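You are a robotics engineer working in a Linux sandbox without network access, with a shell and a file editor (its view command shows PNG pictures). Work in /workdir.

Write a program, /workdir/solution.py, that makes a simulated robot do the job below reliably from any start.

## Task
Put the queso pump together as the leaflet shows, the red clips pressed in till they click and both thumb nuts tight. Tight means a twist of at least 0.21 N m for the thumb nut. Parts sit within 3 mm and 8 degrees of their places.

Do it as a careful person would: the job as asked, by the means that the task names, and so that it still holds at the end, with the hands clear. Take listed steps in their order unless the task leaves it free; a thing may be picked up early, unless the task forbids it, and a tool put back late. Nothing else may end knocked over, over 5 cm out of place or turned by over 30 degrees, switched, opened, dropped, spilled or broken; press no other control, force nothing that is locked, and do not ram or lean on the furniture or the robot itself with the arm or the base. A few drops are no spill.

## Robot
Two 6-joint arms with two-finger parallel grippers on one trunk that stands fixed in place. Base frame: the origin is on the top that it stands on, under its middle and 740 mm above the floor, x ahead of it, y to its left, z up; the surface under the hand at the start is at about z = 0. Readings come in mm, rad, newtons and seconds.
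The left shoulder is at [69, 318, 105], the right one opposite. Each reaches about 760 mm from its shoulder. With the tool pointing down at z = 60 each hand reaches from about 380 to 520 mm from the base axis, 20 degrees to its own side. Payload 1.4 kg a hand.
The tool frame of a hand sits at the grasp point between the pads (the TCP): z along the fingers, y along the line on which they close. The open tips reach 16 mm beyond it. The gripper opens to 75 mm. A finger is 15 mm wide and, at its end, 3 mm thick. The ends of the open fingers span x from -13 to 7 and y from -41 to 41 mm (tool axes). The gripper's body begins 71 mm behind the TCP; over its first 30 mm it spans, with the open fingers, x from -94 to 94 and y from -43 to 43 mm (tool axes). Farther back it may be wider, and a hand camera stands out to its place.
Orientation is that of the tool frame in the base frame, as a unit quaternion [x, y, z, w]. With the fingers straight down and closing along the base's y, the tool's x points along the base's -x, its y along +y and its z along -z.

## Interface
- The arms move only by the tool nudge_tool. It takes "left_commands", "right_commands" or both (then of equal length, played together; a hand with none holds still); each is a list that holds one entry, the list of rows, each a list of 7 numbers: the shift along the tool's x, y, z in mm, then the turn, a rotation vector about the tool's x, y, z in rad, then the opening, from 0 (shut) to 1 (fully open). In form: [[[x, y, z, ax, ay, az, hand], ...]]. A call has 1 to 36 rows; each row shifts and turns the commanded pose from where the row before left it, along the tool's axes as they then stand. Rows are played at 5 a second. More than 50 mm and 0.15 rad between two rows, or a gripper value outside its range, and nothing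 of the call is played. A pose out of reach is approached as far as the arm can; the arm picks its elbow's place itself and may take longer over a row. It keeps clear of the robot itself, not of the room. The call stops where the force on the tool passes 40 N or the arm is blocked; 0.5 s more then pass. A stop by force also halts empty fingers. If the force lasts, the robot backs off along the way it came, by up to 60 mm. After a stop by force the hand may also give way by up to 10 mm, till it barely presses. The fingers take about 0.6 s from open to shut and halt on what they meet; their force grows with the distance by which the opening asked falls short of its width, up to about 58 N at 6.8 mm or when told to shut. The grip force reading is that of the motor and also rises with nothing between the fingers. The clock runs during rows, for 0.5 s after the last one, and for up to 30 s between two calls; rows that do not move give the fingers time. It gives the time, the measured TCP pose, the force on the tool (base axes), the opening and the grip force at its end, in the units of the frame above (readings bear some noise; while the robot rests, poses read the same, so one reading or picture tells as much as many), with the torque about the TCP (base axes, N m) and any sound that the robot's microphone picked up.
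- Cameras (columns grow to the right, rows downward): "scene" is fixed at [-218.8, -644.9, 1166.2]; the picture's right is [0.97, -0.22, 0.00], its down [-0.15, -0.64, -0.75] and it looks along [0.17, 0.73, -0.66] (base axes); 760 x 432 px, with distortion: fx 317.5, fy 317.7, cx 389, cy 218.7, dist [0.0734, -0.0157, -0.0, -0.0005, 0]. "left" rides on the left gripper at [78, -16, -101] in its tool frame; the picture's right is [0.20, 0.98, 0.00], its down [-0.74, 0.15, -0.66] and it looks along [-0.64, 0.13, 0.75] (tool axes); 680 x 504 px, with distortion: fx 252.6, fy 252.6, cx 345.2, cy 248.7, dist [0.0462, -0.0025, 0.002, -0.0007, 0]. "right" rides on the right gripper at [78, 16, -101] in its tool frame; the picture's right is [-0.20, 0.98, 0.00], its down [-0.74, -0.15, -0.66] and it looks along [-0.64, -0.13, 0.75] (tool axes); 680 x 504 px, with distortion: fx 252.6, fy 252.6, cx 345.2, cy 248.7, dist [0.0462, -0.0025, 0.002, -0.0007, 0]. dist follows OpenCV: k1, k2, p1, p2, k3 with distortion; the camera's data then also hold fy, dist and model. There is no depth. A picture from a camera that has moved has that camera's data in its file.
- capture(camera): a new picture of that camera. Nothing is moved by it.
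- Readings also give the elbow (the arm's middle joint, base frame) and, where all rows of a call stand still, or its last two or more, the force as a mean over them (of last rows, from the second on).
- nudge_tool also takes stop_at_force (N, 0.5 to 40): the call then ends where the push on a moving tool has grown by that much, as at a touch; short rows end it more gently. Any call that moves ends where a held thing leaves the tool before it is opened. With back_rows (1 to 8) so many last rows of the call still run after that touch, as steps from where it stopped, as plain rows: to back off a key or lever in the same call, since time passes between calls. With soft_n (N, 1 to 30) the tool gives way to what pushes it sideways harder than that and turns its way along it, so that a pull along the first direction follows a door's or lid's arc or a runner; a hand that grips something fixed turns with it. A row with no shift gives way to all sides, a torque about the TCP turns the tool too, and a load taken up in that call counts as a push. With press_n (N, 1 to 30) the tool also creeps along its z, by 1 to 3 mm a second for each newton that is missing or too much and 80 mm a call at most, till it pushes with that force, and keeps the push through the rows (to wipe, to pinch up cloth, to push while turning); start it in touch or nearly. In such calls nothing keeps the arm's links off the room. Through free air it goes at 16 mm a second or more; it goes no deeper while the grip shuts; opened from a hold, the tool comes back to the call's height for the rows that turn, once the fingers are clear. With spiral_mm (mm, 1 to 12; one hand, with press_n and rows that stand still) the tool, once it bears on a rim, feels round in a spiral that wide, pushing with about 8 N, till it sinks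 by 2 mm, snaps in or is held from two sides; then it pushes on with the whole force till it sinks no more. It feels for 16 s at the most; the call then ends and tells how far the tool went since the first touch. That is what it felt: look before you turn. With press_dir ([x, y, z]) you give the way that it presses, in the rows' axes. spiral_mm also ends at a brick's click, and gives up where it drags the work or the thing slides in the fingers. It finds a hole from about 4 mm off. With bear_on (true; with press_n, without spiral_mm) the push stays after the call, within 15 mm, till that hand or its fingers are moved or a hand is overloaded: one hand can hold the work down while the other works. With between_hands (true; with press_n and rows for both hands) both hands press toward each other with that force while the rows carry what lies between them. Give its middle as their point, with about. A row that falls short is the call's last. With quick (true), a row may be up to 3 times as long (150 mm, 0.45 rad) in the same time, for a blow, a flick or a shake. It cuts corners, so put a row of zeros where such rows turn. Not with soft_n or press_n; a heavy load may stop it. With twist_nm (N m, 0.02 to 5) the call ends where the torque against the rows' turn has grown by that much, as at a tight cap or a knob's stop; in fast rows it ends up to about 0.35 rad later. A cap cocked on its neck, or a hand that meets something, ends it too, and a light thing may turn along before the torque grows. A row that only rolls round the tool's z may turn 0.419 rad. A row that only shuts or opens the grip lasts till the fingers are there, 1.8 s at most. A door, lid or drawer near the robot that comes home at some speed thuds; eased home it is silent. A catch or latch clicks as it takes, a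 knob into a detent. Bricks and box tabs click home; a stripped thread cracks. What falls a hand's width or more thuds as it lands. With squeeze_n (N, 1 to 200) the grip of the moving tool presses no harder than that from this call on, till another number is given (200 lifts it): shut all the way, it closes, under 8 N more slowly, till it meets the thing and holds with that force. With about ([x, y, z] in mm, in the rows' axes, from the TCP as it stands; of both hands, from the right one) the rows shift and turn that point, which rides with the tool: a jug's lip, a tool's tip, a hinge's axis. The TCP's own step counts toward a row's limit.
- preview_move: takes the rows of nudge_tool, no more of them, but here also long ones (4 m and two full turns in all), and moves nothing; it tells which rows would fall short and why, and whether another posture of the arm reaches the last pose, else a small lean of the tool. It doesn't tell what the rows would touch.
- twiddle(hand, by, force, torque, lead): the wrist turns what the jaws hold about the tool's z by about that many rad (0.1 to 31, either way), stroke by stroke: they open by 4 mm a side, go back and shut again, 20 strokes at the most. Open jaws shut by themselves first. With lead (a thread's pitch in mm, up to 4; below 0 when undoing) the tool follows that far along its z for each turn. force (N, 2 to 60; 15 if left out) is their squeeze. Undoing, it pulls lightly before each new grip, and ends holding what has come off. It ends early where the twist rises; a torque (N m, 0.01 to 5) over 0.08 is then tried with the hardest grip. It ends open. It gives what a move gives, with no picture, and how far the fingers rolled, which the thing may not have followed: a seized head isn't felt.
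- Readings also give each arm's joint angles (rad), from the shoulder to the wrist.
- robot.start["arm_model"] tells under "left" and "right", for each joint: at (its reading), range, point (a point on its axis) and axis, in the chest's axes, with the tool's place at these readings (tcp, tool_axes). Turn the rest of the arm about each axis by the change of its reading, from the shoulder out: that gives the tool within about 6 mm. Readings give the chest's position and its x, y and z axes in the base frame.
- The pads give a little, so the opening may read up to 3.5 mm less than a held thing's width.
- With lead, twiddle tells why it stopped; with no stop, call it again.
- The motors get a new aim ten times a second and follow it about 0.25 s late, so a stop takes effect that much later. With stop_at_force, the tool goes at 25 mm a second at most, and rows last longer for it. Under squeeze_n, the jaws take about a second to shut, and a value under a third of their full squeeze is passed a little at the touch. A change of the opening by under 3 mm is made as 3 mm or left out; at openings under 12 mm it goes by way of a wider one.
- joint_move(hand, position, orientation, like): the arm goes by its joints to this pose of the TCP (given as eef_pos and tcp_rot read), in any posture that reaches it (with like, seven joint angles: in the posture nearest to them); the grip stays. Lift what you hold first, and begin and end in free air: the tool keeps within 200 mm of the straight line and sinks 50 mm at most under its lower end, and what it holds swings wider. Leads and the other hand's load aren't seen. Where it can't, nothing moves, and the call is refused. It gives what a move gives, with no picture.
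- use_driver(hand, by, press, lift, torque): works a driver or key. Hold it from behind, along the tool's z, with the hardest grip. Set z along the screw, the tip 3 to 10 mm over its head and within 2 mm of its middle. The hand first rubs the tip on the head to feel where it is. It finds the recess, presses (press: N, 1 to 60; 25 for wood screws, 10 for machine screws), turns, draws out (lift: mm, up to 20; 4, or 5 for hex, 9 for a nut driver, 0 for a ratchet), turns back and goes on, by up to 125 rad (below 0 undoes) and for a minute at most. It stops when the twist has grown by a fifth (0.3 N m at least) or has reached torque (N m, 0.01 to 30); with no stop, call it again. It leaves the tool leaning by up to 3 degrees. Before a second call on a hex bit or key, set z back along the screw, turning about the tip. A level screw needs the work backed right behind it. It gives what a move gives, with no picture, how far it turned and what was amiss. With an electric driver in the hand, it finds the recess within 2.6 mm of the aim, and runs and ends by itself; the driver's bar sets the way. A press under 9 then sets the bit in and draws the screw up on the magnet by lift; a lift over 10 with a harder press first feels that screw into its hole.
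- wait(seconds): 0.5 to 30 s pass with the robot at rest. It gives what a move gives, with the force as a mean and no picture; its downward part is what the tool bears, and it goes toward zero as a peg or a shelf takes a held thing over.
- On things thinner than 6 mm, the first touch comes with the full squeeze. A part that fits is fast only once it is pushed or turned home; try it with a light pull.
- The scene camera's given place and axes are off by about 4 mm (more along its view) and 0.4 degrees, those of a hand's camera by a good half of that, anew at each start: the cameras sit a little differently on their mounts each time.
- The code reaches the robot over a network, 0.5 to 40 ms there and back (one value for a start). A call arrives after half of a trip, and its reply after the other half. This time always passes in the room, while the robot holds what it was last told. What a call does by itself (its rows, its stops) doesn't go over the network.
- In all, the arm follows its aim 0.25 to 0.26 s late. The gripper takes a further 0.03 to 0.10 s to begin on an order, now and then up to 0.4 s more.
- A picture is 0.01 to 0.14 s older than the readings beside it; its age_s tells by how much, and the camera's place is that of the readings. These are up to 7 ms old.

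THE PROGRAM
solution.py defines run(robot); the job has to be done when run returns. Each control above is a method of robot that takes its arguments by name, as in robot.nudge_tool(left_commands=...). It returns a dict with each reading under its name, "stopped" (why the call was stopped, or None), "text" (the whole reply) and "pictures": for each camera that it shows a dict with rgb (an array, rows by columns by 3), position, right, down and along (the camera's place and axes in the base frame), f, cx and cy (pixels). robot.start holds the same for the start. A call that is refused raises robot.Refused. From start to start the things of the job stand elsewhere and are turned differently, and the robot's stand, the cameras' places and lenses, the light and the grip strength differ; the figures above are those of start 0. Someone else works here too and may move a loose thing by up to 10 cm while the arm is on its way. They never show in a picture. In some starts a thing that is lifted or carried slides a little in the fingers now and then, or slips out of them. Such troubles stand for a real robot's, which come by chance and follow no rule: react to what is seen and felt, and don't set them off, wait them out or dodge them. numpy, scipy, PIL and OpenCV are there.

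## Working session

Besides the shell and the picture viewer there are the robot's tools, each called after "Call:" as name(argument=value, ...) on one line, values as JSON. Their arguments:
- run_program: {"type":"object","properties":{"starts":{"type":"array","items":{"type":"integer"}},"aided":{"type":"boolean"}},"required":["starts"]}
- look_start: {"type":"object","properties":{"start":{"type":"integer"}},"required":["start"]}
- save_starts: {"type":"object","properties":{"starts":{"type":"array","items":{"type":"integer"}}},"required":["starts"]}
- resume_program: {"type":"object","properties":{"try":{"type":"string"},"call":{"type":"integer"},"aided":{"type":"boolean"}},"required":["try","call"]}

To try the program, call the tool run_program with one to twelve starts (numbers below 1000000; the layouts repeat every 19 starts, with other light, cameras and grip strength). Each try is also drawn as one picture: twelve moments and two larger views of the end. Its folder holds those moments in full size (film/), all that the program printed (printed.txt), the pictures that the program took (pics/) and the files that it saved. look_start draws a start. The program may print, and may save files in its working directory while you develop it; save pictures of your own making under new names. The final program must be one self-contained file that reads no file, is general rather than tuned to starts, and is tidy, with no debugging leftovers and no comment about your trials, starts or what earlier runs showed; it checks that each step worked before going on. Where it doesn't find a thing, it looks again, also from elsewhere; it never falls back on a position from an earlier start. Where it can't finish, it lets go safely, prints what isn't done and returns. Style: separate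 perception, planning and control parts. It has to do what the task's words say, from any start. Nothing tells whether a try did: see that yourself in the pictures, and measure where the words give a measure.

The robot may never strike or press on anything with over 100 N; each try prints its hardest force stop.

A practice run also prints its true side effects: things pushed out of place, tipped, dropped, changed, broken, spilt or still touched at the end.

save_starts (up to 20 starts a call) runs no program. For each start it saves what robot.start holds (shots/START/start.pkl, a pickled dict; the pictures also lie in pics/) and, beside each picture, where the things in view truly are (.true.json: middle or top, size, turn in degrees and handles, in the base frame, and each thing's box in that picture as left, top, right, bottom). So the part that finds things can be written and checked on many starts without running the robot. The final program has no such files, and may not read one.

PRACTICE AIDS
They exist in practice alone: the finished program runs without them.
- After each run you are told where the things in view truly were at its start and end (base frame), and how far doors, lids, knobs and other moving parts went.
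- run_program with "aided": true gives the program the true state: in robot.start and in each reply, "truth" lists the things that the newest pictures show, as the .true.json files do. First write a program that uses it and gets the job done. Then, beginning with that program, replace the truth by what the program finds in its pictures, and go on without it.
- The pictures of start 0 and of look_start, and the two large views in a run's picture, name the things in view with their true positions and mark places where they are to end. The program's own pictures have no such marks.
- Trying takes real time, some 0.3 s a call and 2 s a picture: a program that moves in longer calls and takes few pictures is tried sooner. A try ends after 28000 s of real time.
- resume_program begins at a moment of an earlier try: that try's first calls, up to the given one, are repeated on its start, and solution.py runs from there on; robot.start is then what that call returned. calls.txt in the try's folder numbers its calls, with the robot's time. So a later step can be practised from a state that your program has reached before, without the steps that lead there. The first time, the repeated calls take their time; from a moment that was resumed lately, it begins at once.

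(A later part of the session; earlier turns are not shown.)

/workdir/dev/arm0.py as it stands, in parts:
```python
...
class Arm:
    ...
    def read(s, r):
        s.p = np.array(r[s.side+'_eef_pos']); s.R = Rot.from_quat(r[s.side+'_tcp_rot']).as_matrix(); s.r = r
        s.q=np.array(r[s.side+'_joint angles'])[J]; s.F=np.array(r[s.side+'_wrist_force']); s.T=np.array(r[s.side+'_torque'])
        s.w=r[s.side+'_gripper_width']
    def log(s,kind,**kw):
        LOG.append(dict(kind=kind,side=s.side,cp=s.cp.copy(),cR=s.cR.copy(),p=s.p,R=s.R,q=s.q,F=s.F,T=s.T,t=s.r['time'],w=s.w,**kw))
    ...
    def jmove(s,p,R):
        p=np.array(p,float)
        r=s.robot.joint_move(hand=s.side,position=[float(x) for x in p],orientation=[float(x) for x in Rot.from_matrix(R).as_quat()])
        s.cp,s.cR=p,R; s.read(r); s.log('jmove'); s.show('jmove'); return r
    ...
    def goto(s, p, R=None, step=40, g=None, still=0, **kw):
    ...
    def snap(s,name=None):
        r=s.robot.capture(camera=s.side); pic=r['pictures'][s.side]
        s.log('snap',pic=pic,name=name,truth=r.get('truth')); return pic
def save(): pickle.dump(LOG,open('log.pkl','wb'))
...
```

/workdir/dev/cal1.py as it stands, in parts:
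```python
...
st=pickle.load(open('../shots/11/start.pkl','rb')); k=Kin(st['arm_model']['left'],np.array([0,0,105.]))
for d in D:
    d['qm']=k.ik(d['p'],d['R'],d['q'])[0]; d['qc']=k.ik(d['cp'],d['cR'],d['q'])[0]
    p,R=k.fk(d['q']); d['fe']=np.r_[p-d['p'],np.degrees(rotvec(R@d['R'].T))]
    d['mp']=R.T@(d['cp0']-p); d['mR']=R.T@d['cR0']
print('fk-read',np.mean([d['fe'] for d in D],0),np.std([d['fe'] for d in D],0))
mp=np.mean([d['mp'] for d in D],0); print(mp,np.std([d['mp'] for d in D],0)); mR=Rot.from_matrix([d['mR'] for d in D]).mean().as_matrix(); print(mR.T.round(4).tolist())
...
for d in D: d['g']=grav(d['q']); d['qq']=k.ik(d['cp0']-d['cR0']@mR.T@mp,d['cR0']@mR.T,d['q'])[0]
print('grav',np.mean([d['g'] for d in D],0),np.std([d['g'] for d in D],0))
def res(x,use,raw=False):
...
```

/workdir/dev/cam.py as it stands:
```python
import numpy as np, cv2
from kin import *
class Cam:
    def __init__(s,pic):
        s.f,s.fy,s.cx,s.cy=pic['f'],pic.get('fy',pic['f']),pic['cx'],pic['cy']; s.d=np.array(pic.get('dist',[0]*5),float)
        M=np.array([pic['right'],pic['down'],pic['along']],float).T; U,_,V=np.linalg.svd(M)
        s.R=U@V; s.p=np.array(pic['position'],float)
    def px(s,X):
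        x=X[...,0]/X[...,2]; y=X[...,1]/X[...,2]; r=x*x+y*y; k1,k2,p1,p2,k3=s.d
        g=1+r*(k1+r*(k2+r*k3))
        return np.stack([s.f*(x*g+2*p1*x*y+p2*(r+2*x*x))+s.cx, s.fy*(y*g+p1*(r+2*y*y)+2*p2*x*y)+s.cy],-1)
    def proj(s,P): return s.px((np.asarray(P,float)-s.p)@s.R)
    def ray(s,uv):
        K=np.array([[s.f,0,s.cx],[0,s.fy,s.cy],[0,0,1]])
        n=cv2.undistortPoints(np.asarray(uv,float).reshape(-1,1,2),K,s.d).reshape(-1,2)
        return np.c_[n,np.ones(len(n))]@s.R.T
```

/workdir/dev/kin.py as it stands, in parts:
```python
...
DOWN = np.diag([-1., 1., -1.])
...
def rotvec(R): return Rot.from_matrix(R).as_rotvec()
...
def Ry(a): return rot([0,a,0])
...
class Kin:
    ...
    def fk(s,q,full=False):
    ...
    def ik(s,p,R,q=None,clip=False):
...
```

```bash
cd /workdir/dev; python3 -c "
import pickle,numpy as np
from cam import *
np.set_printoptions(precision=2,suppress=True,linewidth=190)
for s in range(0,19,3):
  st=pickle.load(open(f'../shots/{s}/start.pkl','rb'))
  o=[]
  for side in ('left','right'):
    k=Kin(st['arm_model'][side],np.array([0,0,105.])); p,R=k.fk(k.q0); c=Cam(st['pictures'][side]); o+=[R.T@(c.p-p), (R.T@c.R)[:,2]*100,p-st[side+'_eef_pos']]
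    if side=='left': o+=[1000*(k.q0-np.array(st['left_joint angles'])[J])]
  print(*o)
D=pickle.load(open('cal11.pkl','rb'))
st=pickle.load(open('../shots/11/start.pkl','rb')); k=Kin(st['arm_model']['left'],np.array([0,0,105.]))
mR=np.array([[0.2034, 0.9791, 0.0001], [-0.7386, 0.1535, -0.6565], [-0.6428, 0.1334, 0.7543]]).T
for d in D[:14]:
  R=d['cR0']@mR.T; q=k.ik(d['cp0']-R@[78,-16,-100],R,d['q'])[0]; print(1000*(q-d['q']),1000*(k.ik(d['p'],d['R'],d['q'])[0]-d['q']),1000*(k.ik(d['cp'],d['cR'],d['q'])[0]-d['q']))
"
```

```text
[  78.02  -15.61 -100.02] [-64.3   13.29  75.42] [ 0.  -0.1  0. ] [-0.8  -0.05 -0.24 -0.4   0.07 -0.57] [  78.24   16.51 -101.27] [-64.35 -13.39  75.37] [-0.1  0.  -0.1]
[ 78.51 -16.68 -99.98] [-64.4   13.26  75.35] [-0.1 -0.2  0.1] [-0.25  0.59  0.6   0.26 -0.61  0.06] [  78.3    16.22 -101.02] [-64.43 -13.38  75.3 ] [0.  0.  0.1]
[  77.94  -15.81 -100.05] [-64.36  13.3   75.37] [0.  0.2 0.1] [-0.27 -0.27 -0.13 -0.85 -0.94  0.42] [  78.34   16.28 -100.96] [-64.34 -13.32  75.39] [-0.1  0.  -0.1]
[  78.21  -16.7  -100.4 ] [-64.43  13.29  75.32] [0.1 0.  0. ] [ 0.42  0.68 -0.3  -0.99  0.5   1.  ] [  78.02   16.14 -101.12] [-64.45 -13.35  75.29] [ 0.  -0.1  0.2]
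[ 79.1  -15.84 -99.77] [-64.33  13.39  75.38] [ 0.2 -0.1  0.1] [ 0.68  0.43 -0.33 -0.07  0.28  0.3 ] [  78.29   16.44 -101.05] [-64.35 -13.27  75.39] [-0.1  0.1  0. ]
[  78.28  -15.56 -100.13] [-64.38  13.23  75.36] [-0.3  0.  -0.1] [-0.26  0.02 -0.26 -0.39 -0.94  0.74] [  78.04   16.28 -101.14] [-64.38 -13.42  75.33] [0.  0.1 0. ]
[  77.4   -16.4  -100.09] [-64.27  13.28  75.45] [-0.1  0.1 -0.1] [-0.98 -0.16 -0.12 -0.37  0.51 -0.57] [  78.04   16.2  -101.11] [-64.28 -13.38  75.43] [-0.1  0.1 -0.2]
[-0.2   0.88 -0.71  0.35  0.64 -1.19] [ 0.07  0.35 -0.22  0.59 -0.6   0.1 ] [-3.94  6.9   8.    6.52  8.91 -8.  ]
[-1.78  0.52 -0.05  1.32  0.19 -1.21] [ 0.81 -2.22  2.3  -0.7   2.12  1.2 ] [ -5.56 -10.64  13.19 -12.11  -9.71  -5.52]
[-2.52 -0.26 -0.21 -0.32 -0.16 -1.14] [-0.76 -1.52  0.47 -1.82  0.76  0.77] [  2.5   -9.32   9.14 -14.2   -2.41  -0.43]
[-1.23  1.9  -1.8  -0.52 -0.22 -1.57] [-1.28 -0.57  0.18 -1.4  -1.93 -0.48] [ 4.78 11.15 -8.73  5.84 10.13 10.72]
[-1.08  4.05 -4.11  0.85 -0.44 -1.07] [ 0.34  1.82 -1.39  1.06  0.34  0.25] [ -6.94   9.01  -9.91   8.33 -14.11   8.26]
[-1.14  3.24 -2.66 -0.23 -0.52 -0.25] [-0.99  0.11  0.89 -1.54 -0.7   0.2 ] [ 4.64 -9.31  9.7   7.54 10.12  6.54]
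[-1.44  0.42 -1.1   0.34 -0.34 -2.68] [ 1.83 -0.23 -0.47  0.47  1.04 -0.99] [  4.87   6.52   6.94  -9.39 -10.22  -7.75]
[-2.46  0.61 -1.83  1.5  -0.96 -4.4 ] [ 1.8  -0.82  1.16 -0.55  0.73 -1.23] [  4.67   5.88   8.09   6.45   6.91 -13.66]
[-3.98  1.15 -0.6  -0.31 -0.85 -4.08] [-0.8  -0.77  0.77 -1.2  -0.88 -0.85] [ -7.27  -9.59   8.34   8.23 -14.34 -12.65]
[-4.77  0.48  0.21  0.18 -3.14 -3.67] [ 2.43 -0.78  1.14  0.72  1.57  3.24] [  6.64 -12.29  11.4  -20.79  11.63   5.65]
[-6.9   1.55 -0.74  1.78 -2.37 -8.53] [ 0.01 -2.19  1.14 -0.59 -0.12  0.48] [-10.47   6.26   8.75   9.21 -13.97 -11.73]
[-1.05  1.38 -2.42  1.65 -0.58 -1.36] [-0.09  0.94 -0.96  0.18 -1.39 -1.67] [  3.99  10.98 -11.91  11.25   8.43   5.37]
[-2.22  1.42 -0.85  0.26  0.36 -1.65] [-0.27  0.74 -1.02  0.21  1.45  1.9 ] [ -4.15 -14.9   10.82   3.22  -7.44  -4.08]
[-4.15  1.91  0.15  0.82 -0.4  -4.56] [ 0.53  0.19  1.07 -1.    0.09  1.02] [ 4.75 -6.82  2.33 11.75 10.68 -5.39]
```

```bash
cd /workdir/dev; python3 - <<'EOF'
s=open('cal1.py').read()
s=s.replace("print('grav'","""for d in D:
    p,R,P,A=k.fk(d['q'],True); Jp=np.cross(A,p-P).T
    d['qq']=d['q']+np.linalg.solve(Jp.T@Jp/.1**2+np.eye(6)/.0006**2,Jp.T@(d['p']-p)/.1**2); d['qm']=d['qq']
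    p,R=k.fk(d['qq']); print((d['cp0']-p-R@mp).round(2),R.T@(d['cp0']-p-R@mp),np.degrees(rotvec(d['cR0']@(R@mR).T)),d['q']) if len(sys.argv)>1 else 0
print('grav'""").replace("import pickle","import pickle,sys")
open('cal1.py','w').write(s)
EOF
OMP_NUM_THREADS=1 python3 cal1.py 1 | tail -49
```

```text
[ 0.17  0.33 -0.05] [-0.17  0.33  0.05] [ 0.04  0.02 -0.04] [-0.17  0.15  1.54  1.43  1.56 -0.16]
[0.06 0.39 0.02] [-0.06  0.39 -0.  ] [0.01 0.04 0.02] [-0.21 -0.16  1.81  1.25  1.52 -0.2 ]
[-0.12  0.23 -0.09] [0.15 0.23 0.02] [-0.01  0.01  0.05] [-0.32 -0.53  2.07  1.11  1.42 -0.28]
[ 0.31  0.45 -0.08] [-0.51  0.15  0.17] [-0.01  0.03 -0.02] [-0.24 -0.07  1.76  1.29  1.64  0.45]
[0.69 0.61 0.11] [-0.74 -0.56 -0.1 ] [-0.04  0.04  0.  ] [-0.39  0.02  1.7   1.42  1.58  0.99]
[0.6  0.4  0.11] [-0.18 -0.7  -0.09] [-0.04 -0.    0.03] [-0.33 -0.06  1.72  1.48  1.65  1.59]
[0.16 0.63 0.  ] [ 0.27  0.59 -0.05] [ 0.02 -0.   -0.04] [-0.17 -0.06  1.74  1.34  1.45 -0.85]
[0.29 0.83 0.27] [ 0.75  0.45 -0.27] [-0.02  0.   -0.07] [ 0.02 -0.04  1.74  1.42  1.56 -1.36]
[ 0.19  0.87 -0.25] [ 0.9  -0.12  0.18] [-0.06  0.   -0.01] [-0.07 -0.08  1.75  1.51  1.51 -1.99]
[0.15 0.36 0.1 ] [-0.38  0.11  0.07] [-0.02  0.02  0.03] [-0.02 -0.84  2.06  1.33  1.75  0.8 ]
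[0.1  0.86 0.05] [ 0.81  0.29 -0.12] [ 0.04 -0.   -0.08] [-0.49 -0.7   2.12  1.37  1.23 -1.83]
[0.01 0.44 0.19] [-0.44 -0.02 -0.19] [-0.02  0.04 -0.  ] [-0.33  0.04  1.54  1.35  1.48  1.17]
[-0.13  0.96 -0.24] [ 0.99 -0.14 -0.02] [-0.01  0.04  0.  ] [-0.34 -0.19  1.75  1.49  1.29 -1.89]
[-0.07  0.37 -0.38] [0.2 0.4 0.3] [ 0.01 -0.02  0.  ] [-0.04 -0.56  2.05  1.14  1.54  0.08]
[ 0.3   0.48 -0.11] [-0.57 -0.05  0.06] [ 0.03  0.05 -0.04] [-0.44  0.13  1.51  1.39  1.26  0.72]
[0.53 0.61 0.04] [-0.48 -0.64  0.04] [ 0.01  0.02 -0.04] [-0.53 -0.26  1.86  1.38  1.4   1.26]
[0.06 0.47 0.02] [0.37 0.29 0.06] [ 0.01  0.04 -0.01] [-0.04  0.29  1.28  1.5   1.71 -1.09]
[0.44 0.45 0.14] [-0.59 -0.25  0.06] [-0.03  0.02  0.05] [-0.42 -0.45  2.    1.22  1.48  0.77]
[-0.02  0.39  0.09] [-0.    0.38 -0.12] [-0.04  0.04 -0.03] [ 0.17 -0.25  1.71  1.42  1.55  0.15]
[ 0.5   0.51 -0.01] [-0.6  -0.39  0.03] [ 0.    0.04 -0.02] [-0.39  0.15  1.38  1.5   1.38  1.  ]
[0.33 0.3  0.06] [-0.22 -0.35  0.18] [-0.02  0.07  0.01] [-0.07 -0.4   1.8   1.23  1.8   1.62]
[-0.23  0.73 -0.16] [ 0.78 -0.06  0.05] [ 0.02 -0.01 -0.01] [-0.03 -0.67  2.16  1.22  1.56 -1.31]
[-0.41  0.73 -0.32] [ 0.77 -0.42  0.21] [0.01 0.05 0.08] [ 0.04 -0.28  1.94  1.19  1.61 -1.44]
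[-0.2   0.74 -0.07] [ 0.68 -0.36  0.06] [-0.02  0.04  0.04] [ 0.41 -1.03  2.37  1.29  1.94 -1.44]
[0.25 0.3  0.08] [-0.37 -0.12  0.09] [-0.02 -0.   -0.01] [-0.24 -0.4   1.96  1.02  1.5   0.97]
[0.05 0.64 0.2 ] [-0.44  0.42 -0.3 ] [-0.04  0.04 -0.02] [-0.63  0.04  1.6   1.51  1.36  0.04]
[-0.01  0.27 -0.09] [0.02 0.21 0.2 ] [ 0.02  0.02 -0.02] [ 0.04 -0.47  1.9   1.34  2.05  0.16]
[-0.19  0.76 -0.06] [-0.09  0.67 -0.4 ] [-0.04  0.02  0.02] [-0.67  0.14  1.62  1.51  0.95 -0.37]
[ 0.34  0.54 -0.03] [-0.54 -0.31  0.15] [-0.03  0.01  0.04] [-0.37 -0.41  1.96  1.4   1.63  1.16]
[-0.1   0.27 -0.4 ] [0.32 0.19 0.33] [-0.    0.01  0.07] [-0.39 -0.48  2.08  0.98  1.51 -0.46]
grav [ 0.    3.24  5.21  0.3   0.03 -0.01] [0.   2.34 0.24 0.33 0.23 0.08]
 rms [1.04 0.95 0.5  0.22 0.26 0.24] 
  off [-0.21  0.16  0.72  2.09 -1.13  2.71] mount [-0.09  0.82 -1.91] [0.   0.21 0.14] h [-11.78  -2.05] -0.12502510906740405 
  g [0. 0. 0. 0. 0. 0.] b [0. 0. 0. 0. 0. 0.] s [0. 0. 0. 0. 0. 0.] G [0. 0. 0. 0. 0. 0.]
g rms [0.71 1.   0.53 0.21 0.21 0.22] 
  off [-0.21  0.16 -2.45  2.53 -1.12  2.71] mount [0.13 0.92 0.42] [0.09 0.22 0.15] h [-11.38  -1.96] -0.13886254404003665 
  g [-0.    0.03  0.48  0.2   0.24  1.1 ] b [0. 0. 0. 0. 0. 0.] s [0. 0. 0. 0. 0. 0.] G [0. 0. 0. 0. 0. 0.]
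gb rms [0.63 0.76 0.51 0.19 0.2  0.16] 
  off [-0.18  0.18 -2.13  2.36 -1.1   2.76] mount [-0.    0.98 -0.35] [0.06 0.19 0.12] h [-11.19  -1.95] -0.10601030523042383 
  g [0.   0.03 0.45 0.16 0.09 0.21] b [-0.35 -0.1  -0.05 -0.04 -0.07 -0.2 ] s [0. 0. 0. 0. 0. 0.] G [0. 0. 0. 0. 0. 0.]
gs rms [0.7  0.96 0.48 0.19 0.2  0.2 ] 
  off [-0.32  5.78 -4.3   2.51 -1.15  2.64] mount [0.2  1.01 0.39] [0.14 0.21 0.13] h [-10.88  -1.85] -0.17746501427142014 
  g [ 0.   -0.63  0.81  0.2   0.5  -0.38] b [ 0.  0. -0.  0.  0. -0.] s [-0.7   8.61  0.09  0.58 -0.1  -0.18] G [0. 0. 0. 0. 0. 0.]
gG rms [0.63 0.97 0.45 0.21 0.16 0.2 ] 
  off [-0.2   0.01 -0.77  2.37 -1.11  2.73] mount [ 0.13  0.97 -0.08] [0.08 0.2  0.12] h [-11.66  -2.01] -0.14348145664452217 
  g [ 0.   -0.01  0.23  0.24 -0.01 -1.99] b [-0. -0. -0.  0. -0.  0.] s [ 0. -0. -0. -0.  0. -0.] G [ 0.    0.26 -0.19  0.07  0.05  0.37]
gbsG rms [0.56 0.75 0.44 0.18 0.17 0.16] 
  off [-0.19  3.24 -2.18  2.34 -1.1   2.71] mount [ 0.18  1.03 -0.27] [0.11 0.19 0.11] h [-11.17  -1.92] -0.14518663203328627 
  g [ 0.   -0.36  0.54  0.19  0.25 -0.39] b [-0.34 -0.04 -0.05 -0.04 -0.06 -0.13] s [-0.05  4.84  0.28  0.87  0.01 -0.11] G [ 0.    0.15 -0.55  0.07  0.01  0.03]
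```

```bash
cd /workdir/dev; cat >> cal1.py <<'EOF'
x=gn(lambda x:res(x,'gb'),np.zeros(39),3)
H=Rz(x[14]); h=np.array([337.4+x[12],350+x[13],12]); E=[]
for i,d in enumerate(D):
    cR=H@d['tR']; cp=H@d['tp']+h; R=cR@(mR@rot(x[9:12])).T; p=cp-R@(mp+x[6:9])
    q=k.ik(p,R,d['qq'])[0]; d['e']=np.degrees(q-d['qq']); d['mv']=np.degrees(d['qq']-D[i-1]['qq']); d['ce']=np.degrees(d['qc']-d['qq'])
im=np.full((900,1800,3),255,np.uint8)
for j in range(6):
    e=np.array([d['e'][j] for d in D]); m=e.mean()
    for r,key in enumerate(('g','mv','ce')):
        a=np.array([d[key][j] for d in D]); 
        if key=='mv': a=np.sign(a)*np.abs(a)**.5
        lo,hi=a.min()-1e-6,a.max()+1e-6
        cv2.rectangle(im,(j*300,r*300),(j*300+299,r*300+299),(0,0,0)); cv2.putText(im,f'j{j+1} {key} {lo:.2f}..{hi:.2f} m={m:.2f}',(j*300+4,r*300+14),0,.45,(0,0,0))
        for y in (-.5,0,.5): cv2.line(im,(j*300,int(r*300+150-y*180)),(j*300+299,int(r*300+150-y*180)),(210,210,210))
        for u,v,d in zip(a,e,D): cv2.circle(im,(int(j*300+15+270*(u-lo)/(hi-lo)),int(r*300+150-(v-m)*180)),3,(0,0,255) if d['mv'][j]>0 else (255,0,0),-1)
cv2.imwrite('../v.png',im)
EOF
OMP_NUM_THREADS=1 python3 cal1.py >/dev/null
```

```text
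(no output)
```

View /workdir/v.png

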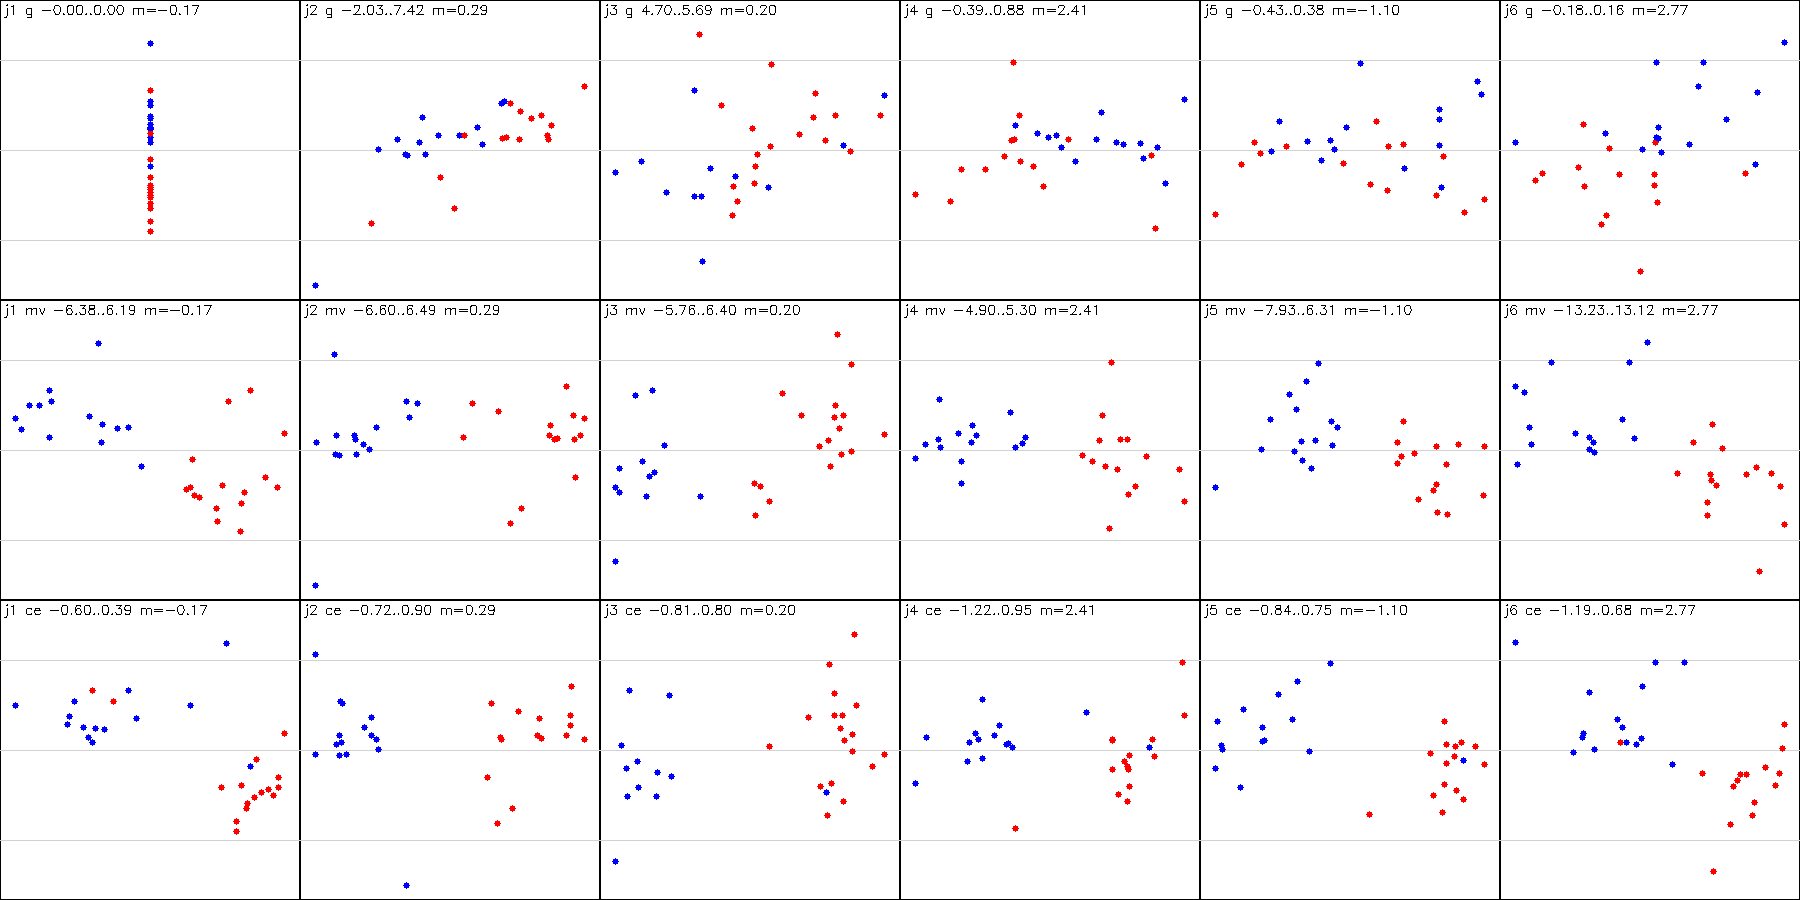

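```bash
cd /workdir; cat > solution.py <<'EOF'
import sys,time; sys.path.insert(0,'/workdir/dev')
from arm0 import *
def run(robot):
    t0=time.time()
    L = Arm(robot, 'left')
    L.jmove([380,295,150],DOWN)
    L.jmove([325,350,155],Ry(-.1)@DOWN)
    q0=L.k.ik(L.cp,L.cR,L.q)[0]
    s=np.array([1,1,1,1,1,1.])
    seq=[30,20,16,12,8,4,0,-2,-4,-6,-8,-6,-2,2,6,10,12,14,16,18,20,21,22,23,24,24,24]
    for a in seq:
        L.goto(*L.k.fk(q0+s*a*1e-3)); 
        if a in (16,4,-4,-8,6,12,18,22): L.snap('house')
    L.read(robot.wait(seconds=5)); L.log('wait')
    # random targets with band compensation
    rng=np.random.default_rng(0)
    for i in range(14):
        L.goto(*L.k.fk(q0+rng.normal(size=6)*.015),still=i%2*2)
    # contact on the table
    L.goto([250,200,150],DOWN); L.goto([200,130,90],DOWN,g=0,still=3)
    L.goto([190,190,60],DOWN); L.goto([190,190,40],DOWN)
    for z in range(36,6,-2): L.goto([190,190,z],DOWN,still=2)
    L.goto([190,190,45],DOWN)
    r=L.goto([190,190,10],DOWN,stop_at_force=4); print(r['text'])
    L.goto(L.cp,still=2); print(L.p,L.F)
    r=L.goto(L.cp,still=8,press_n=10); print(r['text'][:500])
    L.goto(L.cp,still=2); print(L.p,L.F)
    save(); print('real',time.time()-t0)
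EOF
```

```text
(no output)
```

Call:
run_program(starts=[11])

```text
start 11: the program ran to its end; ended at 68 s after 78 calls; force stops 0; side effects: queso board is still touched; picture: runs/006_start11/film.png
truly, at the start (base frame, mm): pump housing middle [325.0, 350.0, 70.0], turned -90.0 degrees; bronze bush middle [233.0, 473.0, 17.0], turned 44.0 degrees; black rotor middle [311.0, 500.0, 29.0], turned -90.0 degrees; white roller middle [260.0, 673.0, 22.0], turned -122.0 degrees; white roller middle [217.0, 678.0, 22.0], turned -35.0 degrees; white roller middle [148.0, 60.0, 10.0], turned -7.0 degrees; white roller middle [319.0, 35.0, 22.0], turned -98.0 degrees; blue retainer middle [161.0, 570.0, 21.0], turned -165.0 degrees; pump tube middle [421.0, 572.0, 19.0], turned 0.0 degrees; clear cover middle [411.0, 135.0, 35.0], turned -90.0 degrees; red tube clip middle [237.0, 235.0, 18.0], turned 38.0 degrees; red tube clip middle [226.0, 135.0, 29.0], turned -90.0 degrees; thumb nut middle [128.0, 239.0, 9.0], turned 131.0 degrees; thumb nut middle [304.0, 107.0, 21.0], turned -117.0 degrees; brown prep board middle [436.0, 350.0, 6.0], turned -90.0 degrees; queso pump leaflet middle [603.0, 350.0, 145.0], turned -90.0 degrees
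truly, at the end (base frame, mm): pump housing middle [325.0, 350.0, 70.0], turned -90.0 degrees; bronze bush middle [233.0, 473.0, 17.0], turned 44.0 degrees; black rotor middle [311.0, 500.0, 29.0], turned -90.0 degrees; white roller middle [260.0, 673.0, 22.0], turned -122.0 degrees; white roller middle [217.0, 678.0, 22.0], turned -35.0 degrees; white roller middle [148.0, 60.0, 10.0], turned -7.0 degrees; white roller middle [319.0, 35.0, 22.0], turned -98.0 degrees; blue retainer middle [161.0, 570.0, 21.0], turned -165.0 degrees; pump tube middle [421.0, 572.0, 19.0], turned 0.0 degrees; clear cover middle [411.0, 135.0, 35.0], turned -90.0 degrees; red tube clip middle [237.0, 235.0, 18.0], turned 38.0 degrees; red tube clip middle [226.0, 135.0, 29.0], turned -90.0 degrees; thumb nut middle [128.0, 239.0, 9.0], turned 131.0 degrees; thumb nut middle [304.0, 107.0, 21.0], turned -117.0 degrees; loose red shirt middle [272.0, -147.0, 44.0], its own corners (two of the hem, then the upper outer ends) [[177.0, -157.0, 5.0], [282.0, -128.0, 2.0], [192.0, -277.0, 12.0], [202.0, -88.0, 1.0]], the middle of its top edge [383.0, -180.0, 5.0], 12% lying open; brown prep board middle [436.0, 350.0, 6.0], turned -90.0 degrees
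goto [190. 190.  10.] err [-1.5 -2.  18.1] rot [-0.5  0.1  0.2] stopped in row 1 (left hand): the force on the tool changed by as much as was asked; the commanded pose now lies on the row's line, as far along as the tool got [-0.6  1.1 -0.1] 0.0 
time: 63.8
left_eef_pos: [188.5, 188.0, 28.1]
left_tcp_rot: [-0.002, 1.0, -0.004, -0.001]
left_wrist_force: [-0.6, 1.1, -0.1]
left_torque: [-0.04, -0.01, 0.02]
left_gripper_width: 0.0
left_gripper_force: 45.2
left_joint angles: [0.567, -0.185, 0.0, 2.388, 0.935, 1.562, 0.571]
left_elbow: [35.9, 315.0, 365.0]
right_eef_pos: [401.1, -294.6, 120.9]
right_tcp_rot: [0.001, 1.0, 0.006, -0.003]
right_wrist_force: [-0.3, 0.3, -0.8]
right_torque: [0.04, 0.0, -0.03]
right_gripper_width: 74.9
right_gripper_force: 0.0
right_joint angles: [0.009, 0.45, 0.0, 1.288, 1.408, 1.559, 0.01]
right_elbow: [195.0, -299.0, 342.9]
left joints allow a turn about the tool's z of: [2.967, -1.571]
chest position: [0.0, 0.0, 104.9]
chest axes: [[1.0, 0.0, 0.0], [0.0, 1.0, 0.0], [0.0, 0.0, 1.0]]
stopped in row 1 (left hand): the force on the tool changed by as much as was asked; the commanded pose now lies on the row's line, as far along as the tool got
[188.7 188.1  28.1] [-0.8  0.1 -0.6]
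time: 67.2
left_eef_pos: [189.4, 187.6, 27.6]
left_tcp_rot: [-0.003, 1.0, -0.006, 0.001]
left_wrist_force: [1.0, -0.4, 12.0]
left_mean force: [-0.35, -0.82, 9.41]
left_torque: [0.07, -0.07, -0.02]
left_gripper_width: 0.0
left_gripper_force: 45.1
left_joint angles: [0.565, -0.185, 0.0, 2.389, 0.929, 1.562, 0.571]
left_elbow: [36.1, 315.0, 365.1]
right_eef_pos: [401.1, -294.6, 120.9]
right_tcp_rot: [0.001, 1.0, 0.006, -0.003]
right_wrist_force: [0.4, -0.9, -0.4]
right_mean force: [-0.1, 0.09, -0.3
[189.4 187.6  27.6] [-0.3 -0.9 12.1]
real 86.76364850997925
```

```bash
cd /workdir/dev; cat > fr.py <<'EOF'
from cam import *; import pickle,sys
np.set_printoptions(precision=1,suppress=True,linewidth=190)
L=pickle.load(open('../runs/006_start11/log.pkl','rb'))
st=pickle.load(open('../shots/11/start.pkl','rb')); k=Kin(st['arm_model']['left'],np.array([0,0,105.]))
q0=k.ik(L[1]['cp'],L[1]['cR'])[0]; X=[];Y=[]
for i,e in enumerate(L):
    if e['kind']=='snap': continue
    qc=k.ik(e['cp'],e['cR'],e['q'])[0]; p,R,P,A=k.fk(e['q'],True); Jp=np.cross(A,p-P).T
    q=e['q']+np.linalg.solve(Jp.T@Jp/.1**2+np.eye(6)/.0006**2,Jp.T@(e['p']-p)/.1**2)
    tau=Jp.T@e['F']/1000+A@e['T']
    if i<len(L)-4: X.append(qc-q);Y.append(tau)
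    if i<54: print(e['kind'][0],1000*(qc-q0)[:1], 1000*(q-q0),'e',1000*(qc-q))
    else: print(e['cp'],e['p'],e['F'],'e',1000*(qc-q))
X=np.array(X);Y=np.array(Y); K=(X*Y).sum(0)/(X*X).sum(0); print(K,1000*(Y/K-X).std(0))
EOF
python3 fr.py
```

```text
j [183.2] [ 179.4  316.3 -330.3  132.1    7.9  180.7] e [  3.8 -19.9  -1.1   1.5   8.9   1.7]
j [0.] [  2.   13.2 -10.9  13.6   5.5   7.8] e [ -2.  -13.2  10.9 -13.6  -5.5  -7.8]
g [30.] [27.8 14.6 27.4 21.7 24.4 27.5] e [ 2.2 15.4  2.5  8.3  5.7  2.5]
g [20.] [25.9 14.6 27.4 21.6 22.3 23.5] e [-5.9  5.4 -7.4 -1.6 -2.2 -3.6]
g [16.] [20.9 14.7 27.6 22.7 20.3 21.6] e [ -4.8   1.3 -11.7  -6.6  -4.2  -5.6]
g [12.] [18.9 14.6 23.4 18.5 19.3 21.6] e [ -6.9  -2.6 -11.4  -6.5  -7.2  -9.6]
g [8.] [13.3 15.  18.8 16.5 16.4 18.8] e [ -5.2  -7.  -10.8  -8.5  -8.3 -10.8]
g [4.] [ 8.7 12.6 13.2 11.3 14.8 13.7] e [ -4.6  -8.6  -9.2  -7.3 -10.7  -9.7]
g [0.] [ 3.3 13.3  7.8 11.3  8.   4.6] e [ -3.3 -13.3  -7.9 -11.3  -7.9  -4.6]
g [-2.] [ 3.5 13.   8.1  4.8  9.9  4.7] e [ -5.4 -15.  -10.1  -6.8 -11.8  -6.7]
g [-4.] [ 0.3  3.9  7.  -2.3  5.   4.7] e [ -4.3  -7.9 -11.   -1.7  -8.9  -8.7]
g [-6.] [ 0.   4.3  5.  -2.6  6.2  4.6] e [ -6.  -10.3 -11.   -3.4 -12.1 -10.6]
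g [-8.] [-1.5  4.   2.9 -2.3  4.9 -0.3] e [ -6.5 -12.  -11.   -5.6 -12.8  -7.7]
g [-6.] [-1.4  3.1  3.3 -3.   4.8 -0.3] e [ -4.5  -9.1  -9.4  -3.  -10.7  -5.7]
g [-2.] [-0.1  3.9  2.5  1.3  5.3  0.6] e [-1.9 -5.9 -4.6 -3.3 -7.2 -2.6]
g [2.] [2.9 3.7 3.1 0.1 6.3 0.6] e [-0.8 -1.7 -1.2  2.  -4.2  1.4]
g [6.] [3.8 4.  2.9 1.6 5.7 0.7] e [2.2 2.  3.  4.4 0.4 5.3]
g [10.] [6.9 5.6 3.8 4.  6.3 0.6] e [3.2 4.4 6.1 6.  3.8 9.4]
g [12.] [6.6 4.1 8.1 2.8 6.4 0.5] e [ 5.4  7.9  3.8  9.3  5.6 11.5]
g [14.] [8.  7.7 7.9 6.9 6.2 7.6] e [6.  6.3 6.1 7.1 7.9 6.4]
g [16.] [13.1  9.5  9.8  9.1  9.5  9.8] e [3.  6.5 6.1 7.  6.6 6.2]
g [18.] [14.1  9.1 11.3  8.   8.1 11.6] e [ 3.9  8.9  6.6 10.   9.9  6.4]
g [20.] [16.3 11.3 14.9 13.3  9.4 11.8] e [ 3.7  8.7  5.1  6.7 10.7  8.2]
g [21.] [15.6 11.6 14.6 14.7  7.9 11.7] e [ 5.5  9.4  6.4  6.3 13.2  9.3]
g [22.] [16.2 14.2 18.1 16.7  9.5 14.8] e [ 5.8  7.8  3.9  5.4 12.6  7.2]
g [23.] [21.3 14.7 18.2 16.3 15.  14.6] e [1.7 8.3 4.7 6.8 8.1 8.4]
g [24.] [20.9 14.8 18.1 16.1 13.3 14.6] e [ 3.2  9.2  5.8  7.9 10.8  9.4]
g [24.] [20.9 14.8 18.1 16.1 13.3 14.6] e [ 3.2  9.2  5.8  7.9 10.8  9.4]
g [24.] [20.9 14.8 18.1 16.1 13.3 14.6] e [ 3.2  9.2  5.8  7.9 10.8  9.4]
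w [24.] [21.6 15.3 19.1 16.5 12.8 16.7] e [ 2.4  8.7  4.8  7.5 11.3  7.3]
g [1.9] [ 8.8 14.5 16.2 11.4  0.7  7.7] e [ -6.9 -16.5  -6.6  -9.8  -8.7  -2.3]
g [19.6] [17.5 13.3 -3.5 -5.1 -1.2  9.7] e [  2.1   0.9  -7.1 -13.9  -8.1  -9.1]
g [-34.8] [-32.4  10.7  -9.4  -4.4  -1.1  -0.3] e [ -2.4 -14.   -9.4  -6.6  -6.9  -4.4]
g [6.2] [ 0.1  9.3 -6.1 15.3 -0.9  2.6] e [ 6.1  6.4  4.2  5.2 -9.   2.7]
g [13.6] [ 7.3  8.8 -8.2 -1.2 -1.   2.6] e [  6.3  -7.4  -3.  -12.6  -5.8   0.7]
g [-15.1] [-10.5   8.9  -7.2   2.6  -1.1   0.7] e [ -4.6 -12.    4.8   5.5   4.4   4.6]
g [-9.7] [ -6.9   8.5  -2.5  17.8 -10.9  13.6] e [ -2.8 -10.4  14.2   4.6  -7.9   9.2]
g [20.2] [17.6  8.8  1.   2.8 12.8 21.7] e [ 2.7  2.8  3.  -7.5  9.1  7.7]
g [27.1] [26.4  9.7  1.4 -9.6  7.9 14.7] e [ 0.7 10.   3.9 -8.5 -7.9 -4.8]
g [-19.3] [-12.8   9.4   3.    1.3  -8.   -4.4] e [-6.5 -3.5  3.4  9.2 -9.7 -5.6]
g [-6.5] [-7.  -4.8 22.1 -4.4 -1.8 -2.4] e [  0.5 -12.7   4.   -3.    6.8  -1.4]
g [23.8] [ 19.5   2.6  24.3 -28.6  -2.2   2.7] e [  4.2  17.2 -14.8  -4.4   3.    7.6]
g [15.1] [ 17.1   0.9  23.6 -26.6  -7.8   7.6] e [ -1.9 -10.2   3.8   6.7  -2.    6.4]
g [0.7] [  4.9  18.1  15.3 -18.2  -7.8  -7.4] e [ -4.2  11.9 -12.5   8.7   2.1  -9. ]
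[250. 200. 150.] [252.7 197.2 150. ] [2.6 0.  0.8] e [ 1.  -7.8  7.6  6.7 10.8  0.8]
[200. 130.  90.] [199.7 129.   92.8] [ 1.5 -1.   1.3] e [ 4.2  1.9  8.2 -8.  11.7  1.8]
[190. 190.  60.] [188.3 188.   61.7] [ 0.9 -1.3  0.5] e [ -5.1  -7.5   9.9 -12.8   8.8  -8.3]
[190. 190.  40.] [190.  187.2  43.5] [-0.2 -1.4  1.2] e [-3.3  9.2  8.1 -7.4  8.9 -8.3]
[190. 190.  36.] [189.4 187.9  39.2] [-1.   0.4  1.1] e [ -1.5   8.2   7.1 -10.4   9.1  -7.5]
[190. 190.  34.] [189.7 187.5  37.4] [-0.2 -0.2  1.3] e [-1.8  9.1  7.8 -9.6  9.5 -7.6]
[190. 190.  32.] [189.9 187.6  35.7] [-0.5 -1.3  0.6] e [ -1.5   7.5   9.8 -11.1   9.1  -7.3]
[190. 190.  30.] [189.7 187.7  33.5] [ 0.1 -0.7  0.3] e [ -1.5   9.    7.9 -10.4   9.2  -7.4]
[190. 190.  28.] [189.7 187.8  31.5] [-0.1  0.4  1.8] e [ -1.4   8.5   8.1 -10.5   9.   -7.3]
[190. 190.  26.] [190.1 187.6  29.4] [-0.5  0.   0.6] e [-1.3  8.6  8.3 -9.7  8.9 -7.4]
[190. 190.  24.] [189.7 187.9  27.9] [-1.7 -1.7  3.6] e [ -1.2  10.3   8.7 -12.7   8.8  -7.3]
[190. 190.  22.] [189.7 187.8  27.7] [-0.9 -0.7  5.7] e [ -1.4  13.9  13.7 -20.6   9.   -7.3]
[190. 190.  20.] [189.8 187.7  27.6] [-0.1 -0.4  7.7] e [ -1.4  18.   18.7 -29.1   9.1  -7.4]
[190. 190.  18.] [189.7 187.7  27.5] [-1.   0.8  9.8] e [ -1.5  21.8  23.8 -38.    9.1  -8.4]
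[190. 190.  16.] [189.7 187.4  27.2] [-0.5  0.3 12.3] e [ -2.   24.4  29.5 -46.8   9.5  -8.6]
[190. 190.  14.] [189.7 187.4  27.1] [ 0.   0.  15.1] e [ -2.   28.3  34.9 -56.2   9.5  -8.6]
[190. 190.  12.] [189.7 187.4  27.1] [ 0.3  0.  16.5] e [ -2.   32.4  40.3 -65.8   9.5  -8.6]
[190. 190.  10.] [189.7 187.4  26.9] [ 0.6 -0.4 17.9] e [ -2.   36.8  44.6 -73.8   9.5  -8.5]
[190. 190.   8.] [189.6 187.3  26.8] [-0.3  0.8 20.1] e [ -2.2  41.   49.8 -83.4   9.8  -8.6]
[190. 190.  45.] [184.3 191.4  40.9] [-0.3  0.6 -2. ] e [ -0.4 -10.9 -14.1  -2.4   9.   -7.4]
[190. 190.  10.] [188.5 188.   28.1] [-0.6  1.1 -0.1] e [ -3.6  40.3  46.1 -82.1   9.3  -7.4]
[190. 190.  10.] [188.7 188.1  28.1] [-0.8  0.1 -0.6] e [ -1.9  40.3  46.2 -82.    9.6  -7.5]
[190. 190.  10.] [189.4 187.6  27.6] [ 1.  -0.4 12. ] e [ -2.   40.2  44.8 -76.3   9.6  -7.5]
[190. 190.  10.] [189.4 187.6  27.6] [-0.3 -0.9 12.1] e [ -1.4  40.1  44.7 -76.2  11.   -7.4]
[-12.2 -45.4 -69.   -8.8  -4.9  -4.7] [11.9 10.2  5.9 29.1 26.9  7.5]
```

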